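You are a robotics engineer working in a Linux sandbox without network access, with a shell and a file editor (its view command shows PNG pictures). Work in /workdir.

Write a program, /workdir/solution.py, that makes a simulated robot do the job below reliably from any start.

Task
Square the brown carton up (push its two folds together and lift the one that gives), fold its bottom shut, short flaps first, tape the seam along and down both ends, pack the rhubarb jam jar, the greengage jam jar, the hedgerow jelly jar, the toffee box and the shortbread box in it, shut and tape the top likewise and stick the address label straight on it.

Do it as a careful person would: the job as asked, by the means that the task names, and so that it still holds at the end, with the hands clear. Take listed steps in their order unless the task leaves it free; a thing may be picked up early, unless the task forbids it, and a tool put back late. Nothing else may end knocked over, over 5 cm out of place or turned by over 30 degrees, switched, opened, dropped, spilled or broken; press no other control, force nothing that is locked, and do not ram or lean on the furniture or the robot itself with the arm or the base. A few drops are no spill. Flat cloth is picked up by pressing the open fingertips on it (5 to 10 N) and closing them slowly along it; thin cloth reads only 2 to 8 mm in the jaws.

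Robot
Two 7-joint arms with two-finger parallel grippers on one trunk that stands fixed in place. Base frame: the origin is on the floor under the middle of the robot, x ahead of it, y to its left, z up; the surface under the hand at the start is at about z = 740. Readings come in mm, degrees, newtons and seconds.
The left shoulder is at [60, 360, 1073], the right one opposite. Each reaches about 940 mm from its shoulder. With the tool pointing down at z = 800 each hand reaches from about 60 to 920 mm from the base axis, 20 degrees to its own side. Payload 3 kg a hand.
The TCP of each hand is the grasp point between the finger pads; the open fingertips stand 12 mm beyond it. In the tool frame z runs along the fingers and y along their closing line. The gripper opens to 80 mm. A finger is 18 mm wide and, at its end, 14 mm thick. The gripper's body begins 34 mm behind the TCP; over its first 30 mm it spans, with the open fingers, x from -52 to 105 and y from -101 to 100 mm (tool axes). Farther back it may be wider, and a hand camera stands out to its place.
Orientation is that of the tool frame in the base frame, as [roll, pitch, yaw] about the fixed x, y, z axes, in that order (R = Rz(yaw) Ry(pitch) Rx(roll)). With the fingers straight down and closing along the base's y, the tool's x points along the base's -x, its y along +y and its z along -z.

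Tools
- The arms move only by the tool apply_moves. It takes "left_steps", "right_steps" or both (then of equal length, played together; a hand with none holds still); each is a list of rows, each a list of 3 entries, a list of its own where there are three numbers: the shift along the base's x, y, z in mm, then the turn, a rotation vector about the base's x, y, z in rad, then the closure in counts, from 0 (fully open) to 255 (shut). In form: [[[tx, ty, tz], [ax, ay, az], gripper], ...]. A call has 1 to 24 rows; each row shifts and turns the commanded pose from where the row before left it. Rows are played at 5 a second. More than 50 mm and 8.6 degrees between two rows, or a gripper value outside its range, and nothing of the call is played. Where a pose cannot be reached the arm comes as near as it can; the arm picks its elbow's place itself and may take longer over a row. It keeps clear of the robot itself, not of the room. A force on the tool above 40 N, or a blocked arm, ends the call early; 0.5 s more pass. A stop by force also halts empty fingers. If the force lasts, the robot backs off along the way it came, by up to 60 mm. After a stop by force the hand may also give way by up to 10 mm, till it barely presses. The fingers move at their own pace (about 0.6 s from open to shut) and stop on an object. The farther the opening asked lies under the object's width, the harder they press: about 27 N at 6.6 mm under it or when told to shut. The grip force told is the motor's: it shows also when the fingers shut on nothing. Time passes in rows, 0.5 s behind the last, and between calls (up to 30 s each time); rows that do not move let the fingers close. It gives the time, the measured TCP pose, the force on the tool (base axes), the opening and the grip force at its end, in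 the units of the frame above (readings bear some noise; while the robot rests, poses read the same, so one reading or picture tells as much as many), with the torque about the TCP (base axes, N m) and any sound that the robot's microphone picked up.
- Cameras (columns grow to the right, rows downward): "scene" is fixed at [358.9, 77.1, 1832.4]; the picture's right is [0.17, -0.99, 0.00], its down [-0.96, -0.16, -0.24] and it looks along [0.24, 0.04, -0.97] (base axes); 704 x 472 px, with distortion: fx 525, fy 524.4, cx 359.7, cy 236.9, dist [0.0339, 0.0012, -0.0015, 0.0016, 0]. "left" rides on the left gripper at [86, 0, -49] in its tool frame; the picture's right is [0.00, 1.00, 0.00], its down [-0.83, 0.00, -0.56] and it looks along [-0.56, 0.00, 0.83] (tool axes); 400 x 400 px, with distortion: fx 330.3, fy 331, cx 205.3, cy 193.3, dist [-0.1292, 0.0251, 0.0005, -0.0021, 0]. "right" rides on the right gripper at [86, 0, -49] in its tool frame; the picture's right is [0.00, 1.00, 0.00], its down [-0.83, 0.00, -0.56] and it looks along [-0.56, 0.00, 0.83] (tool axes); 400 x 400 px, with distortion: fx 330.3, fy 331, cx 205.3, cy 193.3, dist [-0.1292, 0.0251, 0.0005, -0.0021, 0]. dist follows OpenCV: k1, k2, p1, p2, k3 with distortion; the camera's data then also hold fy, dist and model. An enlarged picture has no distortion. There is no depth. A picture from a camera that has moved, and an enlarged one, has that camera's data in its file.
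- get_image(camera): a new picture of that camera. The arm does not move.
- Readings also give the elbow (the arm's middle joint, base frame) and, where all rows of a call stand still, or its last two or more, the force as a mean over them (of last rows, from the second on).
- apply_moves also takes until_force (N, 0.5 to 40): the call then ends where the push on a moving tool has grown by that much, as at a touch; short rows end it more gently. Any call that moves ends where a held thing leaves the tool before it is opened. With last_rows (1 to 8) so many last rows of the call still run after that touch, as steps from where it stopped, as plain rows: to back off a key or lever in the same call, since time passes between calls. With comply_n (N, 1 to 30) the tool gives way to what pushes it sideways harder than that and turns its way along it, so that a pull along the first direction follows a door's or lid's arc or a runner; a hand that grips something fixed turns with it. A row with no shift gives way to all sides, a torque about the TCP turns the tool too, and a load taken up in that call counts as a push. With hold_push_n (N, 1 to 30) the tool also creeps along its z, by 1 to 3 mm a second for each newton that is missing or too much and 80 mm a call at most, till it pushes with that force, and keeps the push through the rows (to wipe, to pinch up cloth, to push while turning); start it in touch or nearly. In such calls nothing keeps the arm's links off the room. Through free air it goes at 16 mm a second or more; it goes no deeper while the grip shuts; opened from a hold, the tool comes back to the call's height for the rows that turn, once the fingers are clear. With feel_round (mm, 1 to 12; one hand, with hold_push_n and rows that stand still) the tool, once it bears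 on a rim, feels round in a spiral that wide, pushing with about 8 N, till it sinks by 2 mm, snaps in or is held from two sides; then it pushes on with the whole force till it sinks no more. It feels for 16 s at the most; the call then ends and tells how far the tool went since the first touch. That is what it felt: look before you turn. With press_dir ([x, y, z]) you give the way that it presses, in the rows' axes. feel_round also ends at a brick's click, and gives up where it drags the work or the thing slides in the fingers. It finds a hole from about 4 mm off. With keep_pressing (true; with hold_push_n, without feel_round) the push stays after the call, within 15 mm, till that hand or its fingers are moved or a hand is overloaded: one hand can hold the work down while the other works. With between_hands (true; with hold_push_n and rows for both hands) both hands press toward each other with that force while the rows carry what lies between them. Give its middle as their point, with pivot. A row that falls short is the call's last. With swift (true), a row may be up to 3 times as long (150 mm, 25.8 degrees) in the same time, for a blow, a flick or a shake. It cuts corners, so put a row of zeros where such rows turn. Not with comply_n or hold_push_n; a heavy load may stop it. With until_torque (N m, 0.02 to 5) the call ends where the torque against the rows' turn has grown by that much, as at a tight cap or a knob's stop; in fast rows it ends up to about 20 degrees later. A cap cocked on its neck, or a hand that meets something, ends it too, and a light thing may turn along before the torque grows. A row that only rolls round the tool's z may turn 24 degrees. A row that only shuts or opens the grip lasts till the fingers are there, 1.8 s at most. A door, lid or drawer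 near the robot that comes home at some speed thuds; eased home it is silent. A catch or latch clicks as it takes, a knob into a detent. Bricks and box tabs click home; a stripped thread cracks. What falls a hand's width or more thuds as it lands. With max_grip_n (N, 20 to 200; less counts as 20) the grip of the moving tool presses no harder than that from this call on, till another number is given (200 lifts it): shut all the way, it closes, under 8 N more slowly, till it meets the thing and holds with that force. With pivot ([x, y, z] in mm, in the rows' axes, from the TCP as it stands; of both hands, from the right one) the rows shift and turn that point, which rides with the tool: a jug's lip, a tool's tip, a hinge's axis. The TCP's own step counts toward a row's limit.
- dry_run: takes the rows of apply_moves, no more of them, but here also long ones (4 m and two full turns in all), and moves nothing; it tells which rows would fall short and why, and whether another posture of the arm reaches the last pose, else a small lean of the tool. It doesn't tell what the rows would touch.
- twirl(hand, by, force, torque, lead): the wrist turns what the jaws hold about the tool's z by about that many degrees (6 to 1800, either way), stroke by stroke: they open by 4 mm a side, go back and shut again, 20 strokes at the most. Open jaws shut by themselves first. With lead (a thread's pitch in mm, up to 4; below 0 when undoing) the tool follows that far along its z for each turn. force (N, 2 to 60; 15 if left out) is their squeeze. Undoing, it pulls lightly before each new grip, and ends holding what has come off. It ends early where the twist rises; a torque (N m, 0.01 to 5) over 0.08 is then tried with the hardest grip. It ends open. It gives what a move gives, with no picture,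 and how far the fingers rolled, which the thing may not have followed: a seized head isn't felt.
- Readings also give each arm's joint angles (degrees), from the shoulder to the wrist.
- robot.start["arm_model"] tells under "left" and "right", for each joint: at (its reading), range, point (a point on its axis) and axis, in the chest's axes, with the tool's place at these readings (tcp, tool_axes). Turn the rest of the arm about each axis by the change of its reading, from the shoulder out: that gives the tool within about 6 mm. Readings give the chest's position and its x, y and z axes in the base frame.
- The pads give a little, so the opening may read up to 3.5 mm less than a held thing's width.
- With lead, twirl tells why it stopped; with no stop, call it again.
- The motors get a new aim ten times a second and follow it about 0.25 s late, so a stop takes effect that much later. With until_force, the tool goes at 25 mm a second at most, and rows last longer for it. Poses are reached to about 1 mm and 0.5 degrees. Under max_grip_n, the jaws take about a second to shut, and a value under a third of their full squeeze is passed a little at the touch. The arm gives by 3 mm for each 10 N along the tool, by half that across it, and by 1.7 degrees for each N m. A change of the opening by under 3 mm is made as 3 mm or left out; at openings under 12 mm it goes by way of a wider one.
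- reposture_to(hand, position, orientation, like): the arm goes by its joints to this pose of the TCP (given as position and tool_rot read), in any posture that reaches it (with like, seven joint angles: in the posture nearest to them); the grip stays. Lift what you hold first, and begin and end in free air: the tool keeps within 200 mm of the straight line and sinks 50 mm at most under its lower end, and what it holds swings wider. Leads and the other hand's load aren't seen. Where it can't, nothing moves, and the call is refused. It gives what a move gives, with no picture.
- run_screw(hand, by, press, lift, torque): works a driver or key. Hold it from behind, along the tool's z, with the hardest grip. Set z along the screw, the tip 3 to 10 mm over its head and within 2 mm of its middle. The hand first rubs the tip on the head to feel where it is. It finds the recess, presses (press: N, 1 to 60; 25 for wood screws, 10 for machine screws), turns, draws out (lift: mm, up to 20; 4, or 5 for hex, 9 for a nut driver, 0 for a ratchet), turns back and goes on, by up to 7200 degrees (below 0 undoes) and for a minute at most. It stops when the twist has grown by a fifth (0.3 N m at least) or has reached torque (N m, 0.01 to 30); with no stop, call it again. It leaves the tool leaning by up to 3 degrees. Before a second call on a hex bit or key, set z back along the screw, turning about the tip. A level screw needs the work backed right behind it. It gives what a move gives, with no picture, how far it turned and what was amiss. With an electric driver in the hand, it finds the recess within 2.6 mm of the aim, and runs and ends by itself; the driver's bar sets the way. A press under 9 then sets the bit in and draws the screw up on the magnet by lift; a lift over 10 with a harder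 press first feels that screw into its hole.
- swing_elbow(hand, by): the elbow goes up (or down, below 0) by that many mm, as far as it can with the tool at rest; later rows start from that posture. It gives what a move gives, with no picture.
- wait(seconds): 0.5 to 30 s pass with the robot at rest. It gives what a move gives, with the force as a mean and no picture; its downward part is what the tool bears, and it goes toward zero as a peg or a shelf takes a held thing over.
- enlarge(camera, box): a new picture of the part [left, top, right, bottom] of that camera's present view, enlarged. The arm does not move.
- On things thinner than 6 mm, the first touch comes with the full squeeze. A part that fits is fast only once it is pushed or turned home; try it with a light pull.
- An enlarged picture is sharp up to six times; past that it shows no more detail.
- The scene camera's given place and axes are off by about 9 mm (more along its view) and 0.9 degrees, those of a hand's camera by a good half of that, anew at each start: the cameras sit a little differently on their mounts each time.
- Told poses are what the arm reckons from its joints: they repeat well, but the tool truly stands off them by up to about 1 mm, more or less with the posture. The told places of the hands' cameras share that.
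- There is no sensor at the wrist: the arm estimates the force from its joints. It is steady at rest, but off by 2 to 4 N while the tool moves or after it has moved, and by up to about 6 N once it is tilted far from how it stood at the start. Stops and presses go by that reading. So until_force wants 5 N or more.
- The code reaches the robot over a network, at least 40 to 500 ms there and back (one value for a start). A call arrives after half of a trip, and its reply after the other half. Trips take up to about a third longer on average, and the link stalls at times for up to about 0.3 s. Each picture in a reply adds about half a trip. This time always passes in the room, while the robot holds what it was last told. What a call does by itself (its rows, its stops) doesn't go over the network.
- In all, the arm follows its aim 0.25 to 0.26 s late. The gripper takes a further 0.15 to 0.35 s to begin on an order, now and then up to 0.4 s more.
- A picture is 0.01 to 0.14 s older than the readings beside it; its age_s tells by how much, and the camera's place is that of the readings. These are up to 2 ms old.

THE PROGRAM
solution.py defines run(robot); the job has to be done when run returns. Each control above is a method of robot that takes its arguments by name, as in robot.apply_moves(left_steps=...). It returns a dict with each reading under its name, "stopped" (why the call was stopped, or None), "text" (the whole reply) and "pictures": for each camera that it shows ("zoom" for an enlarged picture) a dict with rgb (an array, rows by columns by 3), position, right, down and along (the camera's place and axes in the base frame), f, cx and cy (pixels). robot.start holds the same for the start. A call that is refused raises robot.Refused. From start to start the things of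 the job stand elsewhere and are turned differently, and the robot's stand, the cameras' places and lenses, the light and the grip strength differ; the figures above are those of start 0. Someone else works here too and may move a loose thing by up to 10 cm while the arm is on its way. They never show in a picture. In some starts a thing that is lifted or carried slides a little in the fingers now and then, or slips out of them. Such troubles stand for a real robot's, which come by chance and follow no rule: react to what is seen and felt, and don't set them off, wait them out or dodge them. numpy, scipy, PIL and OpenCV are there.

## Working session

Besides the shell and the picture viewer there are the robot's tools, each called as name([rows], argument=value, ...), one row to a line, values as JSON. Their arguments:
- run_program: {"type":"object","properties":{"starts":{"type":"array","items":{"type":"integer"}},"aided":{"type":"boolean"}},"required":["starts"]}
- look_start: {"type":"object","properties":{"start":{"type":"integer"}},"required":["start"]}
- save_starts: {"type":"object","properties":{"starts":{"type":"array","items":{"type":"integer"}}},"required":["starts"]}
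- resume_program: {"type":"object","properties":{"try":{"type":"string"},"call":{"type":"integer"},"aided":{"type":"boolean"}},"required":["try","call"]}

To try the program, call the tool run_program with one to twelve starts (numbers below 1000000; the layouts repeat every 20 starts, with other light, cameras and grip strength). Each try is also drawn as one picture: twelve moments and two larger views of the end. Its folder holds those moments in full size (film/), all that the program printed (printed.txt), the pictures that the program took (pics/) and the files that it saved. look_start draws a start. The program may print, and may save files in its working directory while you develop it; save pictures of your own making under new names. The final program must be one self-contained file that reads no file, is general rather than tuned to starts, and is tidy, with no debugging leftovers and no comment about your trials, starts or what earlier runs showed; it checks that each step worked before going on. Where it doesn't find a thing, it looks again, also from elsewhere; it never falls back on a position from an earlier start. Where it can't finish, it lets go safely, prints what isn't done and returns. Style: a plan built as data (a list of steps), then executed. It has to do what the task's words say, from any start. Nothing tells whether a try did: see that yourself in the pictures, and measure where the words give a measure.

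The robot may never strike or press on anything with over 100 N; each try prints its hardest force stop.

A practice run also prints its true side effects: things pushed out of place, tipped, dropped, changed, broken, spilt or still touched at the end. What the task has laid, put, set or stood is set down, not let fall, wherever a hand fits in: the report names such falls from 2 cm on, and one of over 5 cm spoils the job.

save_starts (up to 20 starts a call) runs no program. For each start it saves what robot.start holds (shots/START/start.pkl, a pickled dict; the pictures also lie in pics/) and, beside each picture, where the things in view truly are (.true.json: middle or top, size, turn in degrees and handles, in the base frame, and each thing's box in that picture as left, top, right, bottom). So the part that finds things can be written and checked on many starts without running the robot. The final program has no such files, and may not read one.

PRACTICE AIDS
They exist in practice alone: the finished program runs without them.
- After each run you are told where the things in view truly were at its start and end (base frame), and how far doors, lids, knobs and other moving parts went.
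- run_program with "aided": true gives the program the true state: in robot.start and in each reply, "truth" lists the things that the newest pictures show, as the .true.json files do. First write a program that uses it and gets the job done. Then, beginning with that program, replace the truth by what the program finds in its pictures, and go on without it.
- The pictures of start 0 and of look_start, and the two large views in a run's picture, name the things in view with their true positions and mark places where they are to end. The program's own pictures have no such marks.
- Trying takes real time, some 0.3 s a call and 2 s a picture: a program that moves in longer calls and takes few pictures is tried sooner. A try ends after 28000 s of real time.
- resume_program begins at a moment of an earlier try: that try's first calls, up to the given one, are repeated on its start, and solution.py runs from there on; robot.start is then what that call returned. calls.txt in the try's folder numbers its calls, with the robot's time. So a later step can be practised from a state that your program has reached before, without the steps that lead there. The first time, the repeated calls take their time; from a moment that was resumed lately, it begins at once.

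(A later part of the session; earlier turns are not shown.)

```bash
cd /workdir; cat src/50_find.py src/55_goods.py
```

```text
# ------------------------------------------------------------------ finding the things

# A thing in a hand: the pose in which it was taken, and the place that is kept for it.
Held = namedtuple("Held", "hand pose place")


class Job:
    """What is known about the table and the things on it."""

    def __init__(self, robot):
        self.arms = Arms(robot)
        self.views = []                     # the latest pictures of the whole table or of the carton
        self.front = self.left_edge = None
        self.carton = self.gun = self.label = self.leaflet = None
        self.goods = {}                     # name: place, for the goods that are still on the table
        self.squaring_spot = self.taping_spot = None
        self.packing = False                # whether the carton stands open with its flaps spread
        self.gun_home = None
        self.anchor = None                  # the pose in which the left hand keeps the flaps shut
        self.held = None


def require(condition, complaint):
    if not condition:
        raise Trouble(complaint)


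def apart(a, b):
    return np.linalg.norm(np.asarray(a)[..., :2] - np.asarray(b)[..., :2], axis=-1)


def table_spots(job, right, left, step):
    """Spots on the table, between these distances from its left edge."""
    return lattice(span(job.front + 10, job.front + 560, step), span(job.left_edge - right, job.left_edge - left, step))


def overlook(job, spread):
    """Four pictures from high over the table, with the cameras this far to either side."""
    views = []
    for slope, x, z in ((13, 360, 660), (30, 440, 590)):
        job.arms.travel(300, **{hand: camera_pose([x, SIDE[hand] * spread, z], 0, slope, 0) for hand in HANDS})
        views += [job.arms.look(hand) for hand in HANDS]
    return views


def survey(job, attempt):
    """Find the table's edges and, roughly, the flat carton."""
    job.views += overlook(job, (250, 320, 200)[attempt])
    edges = table_edges(job.views)
    require(edges, "the table is not in sight")
    job.front, job.left_edge = edges
    job.carton, score = search(job.views, flat_carton(), table_spots(job, 750, 200, 12))
    require(score > 0.6, "the flat carton is not in sight")


def calibrate(job, attempt):
    """Find how the hand cameras sit on their mounts, from several views of the flat carton."""
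    arms, views = job.arms, []
    wide = {hand: Pose(np.array([450.0, SIDE[hand] * 450, 410]), down(), OPEN) for hand in HANDS}
    for hand in HANDS:
        arms.reposture(hand, wide[hand])
    for hand in HANDS:
        for azimuth, slope in ((0, 19), (-90, 22), (70, 9)):
            pose = camera_pose(world(job.carton, 5 * Z), SIDE[hand] * (azimuth - 20 * attempt), slope, 380 / cos(slope))
            arms.travel(330, **{hand: pose})
            views.append(arms.look(hand))
        arms.travel(330, **{hand: wide[hand]})
    guess = search(views, flat_carton(), around(job.carton, 120, 10))[0]
    values, quality = fit(views + job.views, flat_carton(), guess, [30, 30, 10], (16, 10, 5, 2.5, 2.5), calibrate=True)
    job.carton = values[:3]
    require(quality[:len(views)].min() > 0.5, "the carton's outline does not match in all views")
    arms.mount_error.update(zip(HANDS, values[3:].reshape(2, 6)))


def find_things(job, attempt):
    """Find the other things in the survey's pictures and choose where to work on the carton."""
    if attempt:
        job.views += overlook(job, (250, 330, 190)[attempt])

    def find(name, shape, spots):
        place, score = search(job.views, shape, spots)
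        require(score > 0.5, f"the {name} is not in sight")
        return place

    job.gun = find("tape gun", tape_gun(), table_spots(job, 950, 550, 10))
    guess = find("label", label_feeder(), table_spots(job, 975, 800, 8))
    job.label = fit(job.views, address_label(FEEDER), guess, [15, 15, 6])[0]
    job.leaflet = find("leaflet", leaflet(), table_spots(job, 750, 200, 8) + [200, 0])
    spots = table_spots(job, 700, 10, 7)
    for good in GOODS[::-1]:
        job.goods[good.name] = find(good.name, good.shape, spots)
        spots = spots[apart(spots, job.goods[good.name]) > 48]
    y = job.gun[1] + 424
    job.squaring_spot = np.array([np.clip(job.front + 165, 500, 600), y - 80, 0])
    job.taping_spot = np.array([max(np.clip(job.leaflet[0] - 245, 500, 540), job.front + 114),
                                max(min(y + 25, 110), job.gun[1] + 300), 0])


def vantages(hand, target, slope, distance):
    """Reachable camera poses from three sides of the target, the handiest first."""
    poses = [camera_pose(target, SIDE[hand] * azimuth, slope, distance) for azimuth in (-30, -120, 45, -75, -170, 5)]
    return [pose for pose in poses if reachable(hand, pose)][:3]


def pinpoint(job, hand, name, shape, last, free=lambda spots: spots):
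    """Find a loose thing near its last place: first from where the hand is, then from higher up."""
    views = []
    for pose in [None] + vantages(hand, world(last, 40 * Z), 25, 430):
        if pose:
            job.arms.travel(280, **{hand: pose})
        views.append(job.arms.look(hand))
        near = np.add(last[2], [yaw for yaw in shape.yaws if abs(yaw) < 15])
        for spots, yaws in ((around(last, 24, 3), near), (around(last, 220 if pose else 120, 6), shape.yaws)):
            guess, score = search(views[-1:], shape, free(spots), yaws)
            if score > 0.45:
                place, quality = fit(views[-1:], shape, guess, [10, 10, 8 if len(shape.yaws) > 1 else 0.01])
                if quality[0] > 0.45:
                    return place, views[-1]
    raise Trouble(f"the {name} is not to be found")


def locate_carton(job, *shapes, hands=HANDS, proper=lambda: True, complaint="the carton is not as it should be"):
    """Find the carton in one of these shapes near its last place, from more sides till it looks proper.

    Returns the extra parameters of the shape that matches best.
    """
    arms, job.views = job.arms, []
    target = world(job.carton, Z * np.vstack(shapes[0].solids(*shapes[0].extras))[:, 2].max() / 2)

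    def fits(shape):
        found = search(job.views, shape, around(job.carton, 112, 8), job.carton[2] + shape.yaws)[0]
        spread = [15, 15, 6] + [12] * len(shape.extras)
        return [fit(job.views, shape, [*guess, *shape.extras], spread, (16, 10, 5, 2.5)) for guess in (job.carton, found)]

    arms.move(**{hand: [raised(arms.aim[hand], 2 * target[2] + 110)] for hand in hands})
    for azimuth in (65, 105, 35):
        for hand in hands:
            arms.reposture(hand, camera_pose(target, -SIDE[hand] * azimuth, 44, 480))
            arms.grip(hand, OPEN)
            job.views.append(arms.look(hand))
        if len(job.views) > 1:
            values, quality = max(itertools.chain(*map(fits, shapes)), key=lambda result: result[1].mean())
            if quality.mean() > 0.25 + 0.12 * len(hands):
                job.carton = values[:3]
                if proper():
                    return values[3:]
    raise Trouble(complaint)


# ------------------------------------------------------------------ the goods

GRIP_DEPTH = 7                              # how far under its top a good is taken
FLOOR = 7                                   # the carton's floor over the table
SPREAD_FLAPS = (-28, -28, -84, -84)

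# Styles of grasp: the hand's tilt and, on a box, its skew to the sides and the end toward which it is taken.
STRAIGHT = [(0, 0, 0)]
TILTED = lattice((0, 15, -15, 25, -25), [0], [0])
AWKWARD = lattice((0, 15, -15, 25, -25, 35, -35), (0, 15, -15, 30, -30), (0, 1, -1))


def rim(good):
    return ring(good.half, [good.height]) if good.tint else border(good.half, good.width / 2, good.height, 8)


def on_table(job, but=None):
    return [good for good in GOODS if good.name in job.goods and good is not but]


def later(good):
    """The goods that are packed after this one."""
    return GOODS[GOODS.index(good) + 1:]


def obstacles(job, goods, packing=False, margin=15):
    """Points round the leaflet, on those of the goods that are on the table and, for packing, on the open carton."""
    half = 210 + margin
    up, across = lattice(span(0, 300, 15), span(-half, half, 15)).T
    points = [world(job.leaflet, np.column_stack([up * cos(63) - margin, across, up * sin(63)])),
              world(job.leaflet, lattice(span(130, 200, 15), [-half, half], span(0, 270, 15)))]
    points += [world(job.goods[good.name], rim(good)) for good in goods if good.name in job.goods]
    if packing or job.packing:
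        points.append(world(job.carton if job.packing else job.taping_spot,
                            np.vstack([border(120, 165, 112), border(158, 82, 175), border(120, 85, 50)])))
    return np.vstack(points)


def holding(good, place, yaw, tilt=0, skew=0, end=0):
    """The pose of the hand round a good at a place."""
    off_middle = end * (good.half - 12) if end else good.offset
    return Pose(world(place, Z * (good.height - GRIP_DEPTH)) + off_middle * down(yaw)[:, 0],
                down(yaw + skew) @ turn(Y, tilt), good.width + 18 + 0.7 * abs(skew))


def grasps(good, place, points, styles=TILTED, room=3):
    """All reachable grasps of a good at a place that keep this room to the points."""
    yaws = span(-180, 75, 15) if good.tint else place[2] + np.array([0, 180])
    poses = [holding(good, place, yaw, *style) for yaw in yaws for style in styles if not (good.tint and any(style[1:]))]
    return [pose for pose in poses if reachable("left", pose, room) and reachable("left", backed(pose, 105), room)
            and clearance(pose, points) > room]


def choose_grasp(job, good, liked=-45):
    """A grasp that is as straight as may be, roomy and near the liked yaw, or None; at a pinch, close to the leaflet."""
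    for styles, margin in ((TILTED, 15), (TILTED, 5), (TILTED, -5), (AWKWARD, 5), (AWKWARD, -5), (AWKWARD, -20)):
        points = obstacles(job, on_table(job, good), margin=margin)
        poses = grasps(good, job.goods[good.name], points, styles)
        if poses:
            return max(poses, key=lambda grasp: min(clearance(grasp, points), 12) - 400 * grasp.R[2, 2] - grasp.opening
                       - abs(heading("left", grasp) - liked) / 200)
    return None


def carry(job, goal, points, load=None):
    """Take the left hand to the goal at the lowest height that leaves room all the way."""
    for height in span(80 if load else 140, 380, 15):
        way = job.arms.route("left", goal, height)[:3]
        poses = [Pose(a.p + (b.p - a.p) * k, (a if k < 0.5 else b).R, OPEN)
                 for a, b in zip(way, way[1:]) for k in span(0, 1, 1 / 16)]
        if min(clearance(pose, points, load) for pose in poses) > 14:
            break
    job.arms.travel(height, left=goal)


def inspect(job, good, liked=-45):
    """Hover over a good till it is seen under the hand; returns the grasp and the picture."""
    taken = np.array([place[:2] for name, place in job.goods.items() if name != good.name]).reshape(-1, 1, 2)
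    for _ in range(4):
        last, grasp = job.goods[good.name], choose_grasp(job, good, liked)
        require(grasp, f"there is no room to take the {good.name}")
        carry(job, backed(grasp, 105), obstacles(job, GOODS))
        place, view = pinpoint(job, "left", good.name, good.shape, last,
                               lambda spots: spots[(apart(spots, taken) > 38).all(0)])
        job.goods[good.name] = place
        if apart(place, last) < 15 and abs(wrap(place[2] - last[2], 180)) < 15:
            return choose_grasp(job, good, heading("left", grasp)) or grasp, view
    raise Trouble(f"the {good.name} does not stay in its place")


def jam_tint(view, place):
    """The colour of a jar's side just under its lid, as log(red / green) and log(green / blue)."""
    toward = view.origin[:2] - place[:2]
    angles, z = lattice(np.degrees(np.arctan2(toward[1], toward[0])) + span(-40, 40, 10), [40, 44, 48]).T
    pixels = view.project(world([*place[:2], 0], np.column_stack([25 * cos(angles), 25 * sin(angles), z])))
    logs = np.log(pick(view.image, pixels) + 4)
    return np.median(logs[:, :2] - logs[:, 1:], axis=0)


def name_goods(job, attempt):
    """Look at each good from close by and tell the jars apart by their jam."""
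    job.arms.reposture("right", aside("right"))
    views = {good.name: inspect(job, good)[1] for good in GOODS}
    jars = [good for good in GOODS if good.tint]
    seen = [(job.goods[good.name], jam_tint(views[good.name], job.goods[good.name])) for good in jars]
    best = min(itertools.permutations(seen),
               key=lambda order: sum(np.sum((tint - good.tint) ** 2) for good, (_, tint) in zip(jars, order)))
    job.goods.update({good.name: place for good, (place, _) in zip(jars, best)})


def take(job, good, grasp):
    """Close the left hand on a good."""
    arms = job.arms
    carry(job, backed(grasp, 45), obstacles(job, GOODS))
    try:
        arms.drive("left", [grasp], until_force=12)
        require(good.width - 8 < arms.grip("left", SHUT) < grasp.opening - 12, f"the {good.name} is not between the fingers")
    except Trouble:
        arms.drive("left", [opened(arms.aim["left"], grasp.opening), backed(grasp, 105)], step=15)
        raise
    job.held = Held("left", grasp, job.goods[good.name])


def bring(job, good, goal):
    """Carry the held good to the goal."""
    load = np.hypot(good.half + apart(job.held.pose.p, job.held.place), good.width / 2), good.height - GRIP_DEPTH
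    carry(job, goal, obstacles(job, on_table(job, good)), load)
    if job.arms.measured("left").opening < good.width - 8:
        raise Slipped(f"the {good.name} has slipped out")


def in_the_way(job, points, margin=0):
    """Whether any of the points (last axis but one) lies where the carton or a hand is yet to pass low."""
    zones = [(job.taping_spot, 190, 150), (job.taping_spot, 125, 215)]
    if not job.packing:
        zones += [(job.squaring_spot, 165, 215), (job.squaring_spot, 112, 318), (job.squaring_spot, 30, 355)]
        zones += [(job.carton + (job.squaring_spot - job.carton) * k, TUBE + 10, 205) for k in span(0, 1, 0.2)]
    busy = False
    for place, half, left in zones:
        seen = local(place, points)
        busy |= (np.abs(seen[..., 0]) < half + margin) & (seen[..., 1] < left + margin)
    return busy.any(-1)


def handy(job, good):
    """Whether a good can be taken straight from above when its turn comes."""
    return bool(grasps(good, job.goods[good.name], obstacles(job, later(good), packing=True), STRAIGHT))


def must_move(job, good):
    return not handy(job, good) or not job.packing and in_the_way(job, world(job.goods[good.name], rim(good)))


def parking_place(job, good, grasp):
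    """The nearest free place that leaves every good a grasp for its turn, and the pose to set this one down."""
    here, others = job.goods[good.name], on_table(job, good)
    staying = [other for other in others if not must_move(job, other)]
    needs = [grasps(other, job.goods[other.name], obstacles(job, staying))
             or grasps(other, job.goods[other.name], obstacles(job, staying, margin=-5), AWKWARD)
             for other in others if other not in staying]
    needs += [grasps(other, job.goods[other.name],
                     obstacles(job, [one for one in later(other) if one is not good], packing=True), STRAIGHT)
              for other in staying if good in later(other)]
    now, then = obstacles(job, others), obstacles(job, later(good), packing=True)
    spots = lattice(span(job.front + 20, 880, 6), span(job.left_edge - 620, job.left_edge - 20, 6), [0])
    neighbours, places = cKDTree(now[:, :2]), []
    for yaw in [here[2]] if good.tint else [here[2], 0, 90]:
        rims = spots[:, None] + world((0, 0, yaw), rim(good))
        free = ((rims[..., 0] > job.front).all(1) & (rims[..., 1] < job.left_edge).all(1)
                & ~in_the_way(job, rims, 5) & (neighbours.query(rims[..., :2])[0].min(1) > 14))
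        places += [spot + [0, 0, yaw] for spot in spots[free]]
    for place in sorted(places, key=lambda place: apart(place, here)):
        if (all(any(clearance(pose, world(place, rim(good))) > 8 for pose in need) for need in needs if need)
                and grasps(good, place, then, STRAIGHT, 8)):
            for twist in (0, 45, -45, 90, -90, 135, -135, 180) if good.tint else place[2] - here[2] + span(0, 180, 180):
                goal = at((*place[:2], twist), moved(grasp, -here * [1, 1, 0]))
                if reachable("left", goal) and reachable("left", raised(goal, 150)) and clearance(goal, now) > 6:
                    return place, opened(goal, SHUT)
    raise Trouble(f"there is no free place for the {good.name}")


def set_aside(job, good):
    """Move a good to a parking place."""
    arms = job.arms
    grasp = inspect(job, good)[0]
    place, goal = parking_place(job, good, grasp)
    take(job, good, grasp)
    bring(job, good, moved(goal, 20 * Z))
    arms.set_down("left", moved(goal, Z / 2))
    job.goods[good.name], job.held = place, None
    arms.grip("left", grasp.opening)
    arms.drive("left", [backed(arms.aim["left"], 60)], step=20)
    inspect(job, good, heading("left", goal))


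def make_room(job, attempt, goods=GOODS):
    """Set goods aside till none of these stands where the carton and the hands will go, or is hard to take."""
    for _ in range(3 * len(GOODS)):
        waiting = np.array([job.goods[good.name] for good in goods if must_move(job, good)])
        if not len(waiting):
            return
        distance = {good.name: apart(waiting, job.goods[good.name]).min() for good in on_table(job)}
        free = [good for good in on_table(job) if distance[good.name] < 160 and choose_grasp(job, good)]
        require(free, "there is no room to take the goods")
        set_aside(job, min(free, key=lambda good: (distance[good.name], -job.goods[good.name][1])))
    raise Trouble("the goods do not stay out of the way")


def slot_place(job, good):
    return np.array([*world(job.carton, [*good.slot, 0])[:2], job.carton[2]])


def pack(job, attempt, good):
    """Set a good down in its slot, with the hand's camera toward the middle of the carton."""
    arms = job.arms
    yaw = job.carton[2] - (180 if good.slot[0] < 0 else 0)
    make_room(job, attempt, [good])
    grasp = inspect(job, good, yaw)[0]
    require(handy(job, good), f"the {good.name} stands where it is hard to take")
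    take(job, good, grasp)
    goal = opened(holding(good, slot_place(job, good), yaw), SHUT)
    bring(job, good, raised(goal, 200))
    with contextlib.suppress(Slipped):
        arms.drive("left", [raised(goal, 135)], step=20)
        arms.drive("left", [raised(goal, 72)], until_force=15)
    del job.goods[good.name]
    job.held = None
    arms.grip("left", good.width + 5)
    arms.drive("left", [raised(arms.aim["left"], 245)], step=20)
    arms.grip("left", OPEN)
    view = arms.look("left")
    shape = good.shape._replace(on=good.shape.on + FLOOR * Z, off=good.shape.off + FLOOR * Z)
    require(search([view], shape, around(slot_place(job, good), 15, 3), [job.carton[2]])[1] > 0.3,
            f"the {good.name} is not in its slot")
```

```bash
cd /workdir; cat src/60_carton.py
```

```text
# ------------------------------------------------------------------ shaping and turning the carton

CREASE_TIME = 30                            # how long a fold is held so that it takes a set
FOLD_FORCE = 32                             # how hard the flat carton's folds are pushed together
ARM_STIFFNESS = 2.4                         # sideways, in N per mm


def near(a, b, distance, angle):
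    return apart(a, b) < distance and abs(wrap(a[2] - b[2], 180)) < angle


def slide_carton(job, attempt):
    """Drag the flat carton under the fingertips of both hands to where both folds can be reached."""
    arms = job.arms

    def pad(side, press):
        return Pose(np.array([0, 125 * side, 23.2 - 1.2 * side - press]), down(-90 * side), OPEN)

    for _ in range(4):
        locate_carton(job, flat_carton())
        job.carton[2] = wrap(job.carton[2], 180)
        if near(job.carton, job.squaring_spot, 10, 3):
            return
        arms.travel(200, job.carton, **{hand: pad(SIDE[hand], -25) for hand in HANDS})
        arms.both(job.carton, pad, [4.5], step=7, rest=2)
        off_the_gun = job.carton + [0, np.clip(job.squaring_spot[1] - job.carton[1], 0, 25), 0]
        places = [off_the_gun + (job.squaring_spot - off_the_gun) * k for k in span(0, 1, 0.25)]
        arms.move((0, 0, 0), *([at(place, pad(SIDE[hand], 4.5)) for place in places] for hand in HANDS), step=10, sweep=2)
        job.carton = job.squaring_spot.copy()
    raise Trouble("the flat carton does not slide to its spot")


def fence(y, z, lean=0):
    """The left fingertips, spread along the fold, with their inner edge at y, z."""
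    R = frame([0, -sin(lean), -cos(lean)], x=Y)
    return Pose([0, y, z] - R @ [-9, 0, 12], R, 55)


def hook(y, z, lean=11):
    """The right hand's outer fingertip at y, z; the inner one rides on top of the carton."""
    R = turn(X, lean) @ down()
    return Pose([0, y, z] - R @ [0, -40, 12], R, OPEN)


def on_folds(side, angle, squeeze):
    """The left hand at the lower left fold, or the right one at the upper right fold, as the walls rise."""
    squeeze -= CARD * sin(angle)
    lean = np.interp(angle, [25, 80], [0, 35])
    if side > 0:
        return fence(115 - squeeze, 1 + 18 * sin(lean), lean)
    return hook(-115 - 160 * cos(angle) + squeeze, 160 * sin(angle) - 1.9)


def break_open(job, wall):
    """Push the flat carton's two folds together and lift the right one as it gives; returns the walls' angle."""
    arms, angles = job.arms, (2, 3, 4, 6, 8, 10, 13, 16, 20, 25, 30, 36)

    def pinch():
        return (arms.force("left")[1] - arms.force("right")[1]) / 2

    def lifting(side, angle):
        return on_folds(side, angle, depth * np.interp(angle, [10, 16, 30], [1, 0.55, 0.22]))

    arms.travel(200, wall, left=fence(127, 100), right=hook(-287, 100))
    arms.move(wall, [fence(123, 30), fence(123, 3.5)], [hook(-284, 30), hook(-284, 6.2)], step=10, until_force=15)
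    arms.move(wall, [fence(123, 1), fence(106, 1)], [hook(-284, 3.7), hook(-266, 3.7)], step=5, rest=3)
    require(pinch() > 10, "the fingers have missed the folds")
    depth = 9 + (FOLD_FORCE - pinch()) / ARM_STIFFNESS
    for _ in range(6):
        arms.both(wall, lifting, (2, 2, *angles), step=10, rest=3)
        if pinch() < 13:
            return angles[-1]
        arms.both(wall, lifting, angles[::-1], step=10)
    raise Trouble("neither fold gives")


def raise_walls(job, wall, angle):
    """With both hands at the folds, bring the short walls up to square and leave the right hand pressing on top."""
    arms = job.arms
    arms.both(wall, lambda side, angle: on_folds(side, angle, 3), np.linspace(angle, 86, 8), step=10)
    clear = moved(on_folds(1, 86, 3), 10 * Z)
    arms.drive("left", [clear], wall, step=5)
    job.carton = np.array([wall[0], job.squaring_spot[1], wall[2]])
    arms.move(job.carton, [clear], [on_folds(-1, 86, 3)], step=8)
    arms.drive("right", [hook(-OUTER_L - 160 * cos(89), 146)], job.carton, step=4)
    arms.drive("left", [fence(135, 30, 35), fence(175, 140, 35), fence(260, 260)], job.carton)


def overbend(job):
    """Drag the upper wall well past square, let the folds set there and bring it back."""
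    def on_top(angle, gap):
        return hook(5 - OUTER_L - 160 * cos(angle), 7 + 160 * sin(angle) + gap, 0)

    arms = job.arms
    arms.drive("right", [on_top(angle, np.interp(angle, [100, 125], [-5, -2])) for angle in span(93, 129, 6)],
               job.carton, step=8, sweep=2)
    arms.wait(CREASE_TIME)
    arms.drive("right", [on_top(angle, -1) for angle in span(129, 80, 7)] + [on_top(80, 15)], job.carton, step=8)


def wall_angle(job):
    """Find the lying carton and tell how far its short walls stand up."""
    return locate_carton(job, *map(lying_tube, (82, 58, 34, 5)))[0]


def square_up(job, attempt):
    """Open the flat or half collapsed carton and set its folds square."""
    arms, angle = job.arms, 0
    if attempt:
        arms.move(**{hand: [moved(arms.aim[hand], 25 * SIDE[hand] * Y)] for hand in HANDS}, step=6)
        angle = wall_angle(job)
    if angle < 18:
        if attempt:
            job.carton = beside(job.carton, -80)
            slide_carton(job, 0)
        wall = beside(job.carton, 80)
        angle = break_open(job, wall)
    else:
        wall = job.carton
        arms.travel(260, wall, **{hand: moved(on_folds(SIDE[hand], angle, -15), 60 * Z) for hand in HANDS})
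        arms.both(wall, lambda side, squeeze: on_folds(side, angle, squeeze), [-15], step=8)
    raise_walls(job, wall, angle)
    overbend(job)
    angle = wall_angle(job)
    require(angle > 76, "the carton does not stay square")
    job.carton = beside(job.carton, -0.7 * HALF_W * cos(angle))


def turn_over(job, sweep, outside, squeeze, opening, offset, leans, reach):
    """Squeeze the carton between the fingertips of both hands, turn it about y and set it down.

    outside is half its size between the hands, offset the height of the touch over the turning
    axis, and reach its extent from that axis: ahead, below and above.
    """
    arms = job.arms

    def press(side, state):
        angle, half, lift = state
        rolled, lean = turn(Y, angle), np.interp(angle, [0, sweep], leans)
        height = reach[0] * abs(sin(angle)) + max(reach[1] * cos(angle), -reach[2] * cos(angle))
        closing = side * rolled @ X
        R = turn(closing, -lean) @ frame(-side * Y, y=closing)
        touch = Z * (height + lift) + rolled @ [0, side * (half + 9 * abs(sin(lean))), offset]
        return Pose(touch - 12 * R[:, 2], R, opening)

    ready = {hand: Pose(np.array([0, SIDE[hand] * (outside + 80), 320.0]), down(-90 * SIDE[hand]), opening)
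             for hand in HANDS}
    arms.travel(320, job.carton, **ready)
    wide, tight = outside + 16, outside - squeeze
    arms.both(job.carton, press, [(0, wide + 10, 130), (0, wide, 20)])
    arms.both(job.carton, press, [(0, wide, 0), (0, tight, 0)], step=5, rest=3)
    arms.both(job.carton, press, [(0, tight, 15)], step=5, rest=1)
    arms.both(job.carton, press, [(angle, tight, 15) for angle in span(15, sweep, 15)])
    arms.both(job.carton, press, [(sweep, tight, 0)], step=5, rest=2)
    arms.both(job.carton, press, [(sweep, outside + 4, 0), (sweep, outside + 6, 20)], step=8)
    arms.both(job.carton, press, [(sweep, wide, 60), (sweep, wide + 25, 170)])
    arms.move(job.carton, *([opened(ready[hand], OPEN)] for hand in HANDS))


def expect_flaps(job, hinge, angles, complaint, tolerance=20, hands=HANDS):
    """Find the standing carton and check that its flaps stand at about these angles."""
    shape = standing_carton(hinge, angles)

    def match(flap, change):
        solids = shape.solids(*(angles + change * np.eye(4)[flap]))
        return card_coverage(job.views, [world(job.carton, solid) for solid in solids]) - 6 * abs(change)

    def proper():
        changes = [max(span(-120, 120, 5), key=lambda change: match(flap, change)) for flap in range(4)]
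        return np.abs(np.minimum(np.add(angles, changes), 90) - angles).max() <= tolerance

    locate_carton(job, shape, hands=hands, proper=proper, complaint=complaint)


def stand_bottom_up(job, attempt):
    """Stand the open tube on its far end, so that the bottom flaps point up."""
    if attempt:
        locate_carton(job, lying_tube(85))
    turn_over(job, 90, OUTER_L, 4.5, 50, 35, (-10, 0), (TUBE, OUTER_W, OUTER_W))
    job.carton[2] += 90
    expect_flaps(job, BOTTOM_UP, (0, 0, 0, 0), "the carton does not stand open on its end")


def on_flap(out, half, hinge, angle, reach, face=1):
    """A point on a flap's outer (1) or inner (-1) face, and the normal of that face."""
    normal = face * (out * cos(angle) + Z * sin(angle))
    return out * half + Z * hinge + reach * (Z * cos(angle) - out * sin(angle)) + normal * CARD / 2, normal


def flap_pose(out, half, hinge, angle, reach, lean, face=1, shift=0):
    """Both fingertips on a flap, spread along its hinge, the hand leaning outward."""
    point, normal = on_flap(out, half, hinge, angle, reach, face)
    along = np.cross(Z, out)
    R = turn(along, lean) @ frame(-Z, x=out)
    return Pose(point + along * shift + normal * 9 * abs(normal @ R[:, 0]) - 12 * R[:, 2], R, OPEN)


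def fold_short_bottom_flaps(job, attempt):
    """Both hands bend the short flaps far in at once, so that the light carton stays put."""
    arms = job.arms

    def pushing(side, angle):
        R = turn(Y, 10 * side) @ down(-90)
        point = on_flap(side * X, HALF_L, BOTTOM_UP - SHORT_DROP, angle, 48)[0] - 30 * Y
        return Pose(point - R @ [0, -54 * side, 12], R, OPEN)

    arms.travel(330, job.carton, **{hand: moved(pushing(SIDE[hand], -15), 70 * Z) for hand in HANDS})
    arms.both(job.carton, pushing, [-15, *span(0, 130, 13)], step=10)
    arms.wait(CREASE_TIME)
    arms.both(job.carton, pushing, [110, 90, 70, 50], step=10)
    expect_flaps(job, BOTTOM_UP, (85, 85, 0, 0), "the short bottom flaps do not stay folded")


def swing_carton(job, attempt):
    """Take the carton by one long flap and slide it round till the seam runs away from the robot."""
    arms = job.arms
    pinch = Pose(np.array([0, -HALF_W, BOTTOM_UP + 66]), down(-180), 40)
    arms.travel(360, left=at(job.carton, moved(pinch, 60 * Z)), right=aside("right"))
    arms.drive("left", [pinch], job.carton, until_force=10)
    require(arms.grip("left", SHUT) < 8, "the flap is not between the fingers")
    places = [job.carton + (job.taping_spot - job.carton) * k for k in span(0, 1, 1 / 8)]
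    arms.drive("left", [at(place, opened(pinch, SHUT)) for place in places], step=15, sweep=4)
    arms.grip("left", 40)
    job.carton = job.taping_spot.copy()
    expect_flaps(job, BOTTOM_UP, (85, 85, 0, 0), "the flaps have sprung open")
    require(near(job.carton, job.taping_spot, 12, 5), "the carton is not on its spot")


def astride(height, x=-85, opening=50):
    """The left fingertips on both long flaps, one on either side of the seam, the camera toward the nearer end."""
    return Pose(np.array([x, 0, height + 12.0]), down(0 if x < 0 else -180), opening)


def hold_shut(job, hinge, step):
    """Press the left hand astride the seam, or press again where it already stands."""
    arms = job.arms
    job.anchor = job.anchor or at(job.carton, astride(hinge - 5.5))
    arms.drive("left", [job.anchor], step=step, rest=2)
    require(arms.force("left")[2] > 5 and arms.measured("left").p[2] < hinge + 22, "the long flaps do not lie shut")


def fold_long_bottom_flaps(job, attempt):
    """Crease both long flaps down over the short ones and keep them shut with the left hand."""
    arms = job.arms

    def pushing(side, angle):
        return flap_pose(side * Y, HALF_W, BOTTOM_UP, angle, 58, 27)

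    arms.travel(340, job.carton, **{hand: moved(pushing(SIDE[hand], -20), 70 * Z) for hand in HANDS})
    arms.both(job.carton, pushing, [-20, *span(0, 88, 15)], step=10)
    arms.wait(CREASE_TIME)
    arms.both(job.carton, pushing, [70, 50, 30], step=10)
    arms.move(job.carton, [moved(pushing(1, 30), [0, 30, 70])], [moved(pushing(-1, 30), [0, -60, 70])])
    arms.travel(BOTTOM_UP + 110, job.carton, left=astride(BOTTOM_UP + 65),
                right=Pose(np.array([0, -300, 330.0]), down(70), OPEN))
    hold_shut(job, BOTTOM_UP, 6)


def turn_upright(job, attempt):
    turn_over(job, 180, OUTER_W, 6.5, OPEN, -28, (-12, 12), (OUTER_L, TUBE, 53))
    expect_flaps(job, UPRIGHT, (0, 0, 0, 0), "the carton does not stand upright and open")


def spread_flaps(job, attempt):
    """Bend all four top flaps outward, two opposite ones at a time, to make room for the hand."""
    arms = job.arms

    def long(side, angle):
        return flap_pose(side * Y, HALF_W, UPRIGHT, angle, 60, np.interp(-angle, [90, 141], [8, 15]), face=-1)

    def short(side, angle):
        return flap_pose(side * X, HALF_L, UPRIGHT - SHORT_DROP, angle, 60, 3 if side > 0 else 8, face=-1)

    arms.travel(260, job.carton, **{hand: moved(long(SIDE[hand], 12), 60 * Z) for hand in HANDS})
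    arms.both(job.carton, long, [12, *span(0, -141, 14)], step=12)
    arms.wait(CREASE_TIME)
    arms.both(job.carton, long, [-120, -100, -80, -60], step=12)
    arms.travel(280, job.carton, left=Pose(np.array([135, 140, 280.0]), down(-135), OPEN),
                right=Pose(np.array([-115, -140, 280.0]), down(45), OPEN))
    arms.move(job.carton, *([moved(short(SIDE[hand], 15), 110 * Z), moved(short(SIDE[hand], 15), 30 * Z)]
                            for hand in HANDS))
    arms.both(job.carton, short, [*span(15, -60, 15), -40, -20, 0], step=12)
    arms.travel(280, job.carton, left=Pose(np.array([70, 200, 300.0]), down(-100), OPEN),
                right=Pose(np.array([-90, -200, 300.0]), down(45), OPEN))
    expect_flaps(job, UPRIGHT, SPREAD_FLAPS, "the top flaps do not stay spread", 15)
    arms.reposture("right", aside("right"))
    job.packing = True


def fold_short_top_flaps(job, attempt):
    """The left hand hooks each short flap in; the weight of the goods keeps the carton in place."""
    arms = job.arms
    expect_flaps(job, UPRIGHT, SPREAD_FLAPS, "the top flaps are not as they were left", 25)
    for out in (X, -X):
        def hooking(angle):
            point = on_flap(out, HALF_L, UPRIGHT - SHORT_DROP, angle, np.interp(angle, [0, 60, 108], [68, 58, 42]))[0]
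            return Pose(point - out * np.interp(angle, [85, 95], [40, 54]) + 12 * Z, down(-90), OPEN)

        arms.travel(240, job.carton, left=moved(hooking(-44), 50 * Z), right=Pose(np.array([-60, -330, 300.0]), down(80), OPEN))
        arms.drive("left", [hooking(angle) for angle in (-44, *span(-30, 90, 15), 100, 110)], job.carton, step=12)
        arms.wait(CREASE_TIME)
        arms.drive("left", [hooking(angle) for angle in (90, 70, 50)], job.carton, step=20)
    expect_flaps(job, UPRIGHT, (65, 65, -84, -84), "the short top flaps do not stay folded")


def fold_long_top_flaps(job, attempt):
    """Fold the right flap over the held short ones, then the left flap, and keep both shut with the left hand."""
    arms, carton = job.arms, job.carton

    def lifting(side, angle):
        lean = np.interp(angle, [-80, -20], [45, 30] if side > 0 else [40, 50])
        return flap_pose(side * Y, HALF_W, UPRIGHT, angle, np.interp(angle, [-60, 0], [68, 58]), lean, shift=-40 * side)

    def under(side):
        start = lifting(side, -99)
        return [moved(start, [0, 28 * side, 110]), moved(start, [0, 28 * side, 0]), start]

    def closing(angle):
        point = on_flap(Y, HALF_W, UPRIGHT, angle, np.interp(angle, [45, 90], [55, 42]))[0]
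        return Pose(point + [-85, -40, 12], down(), OPEN)

    hold = Pose(np.array([0, 45, UPRIGHT + 7.5]), down(-90), OPEN)
    arms.travel(240, carton, left=moved(hold, 50 * Z), right=under(-1)[0])
    arms.move(carton, [hold], under(-1)[1:2], step=10, rest=2)
    arms.drive("right", [lifting(-1, angle) for angle in (-99, *span(-90, 60, 15))], carton, step=12)
    arms.move(carton, [moved(hold, [0, 20, 64]), *under(1)], [lifting(-1, angle) for angle in (60, 75, 94)], step=20)
    arms.drive("left", [lifting(1, angle) for angle in span(-90, 90, 15)], carton, step=12)
    arms.drive("left", [*(lifting(1, angle) for angle in (60, 30, 0)), moved(lifting(1, 0), [0, 60, 40]),
                        moved(closing(0), [0, 100, 45]), moved(closing(0), 45 * Z), closing(0)], carton, step=20)
    arms.drive("left", [closing(angle) for angle in span(0, 90, 15)], carton, step=10, rest=2)
    arms.grip("left", 50)
    hold_shut(job, UPRIGHT, 3)
    arms.drive("right", [moved(lifting(-1, 90), [0, -30, 80]), Pose(np.array([-30, -300, 310.0]), down(90), OPEN)], carton)
```

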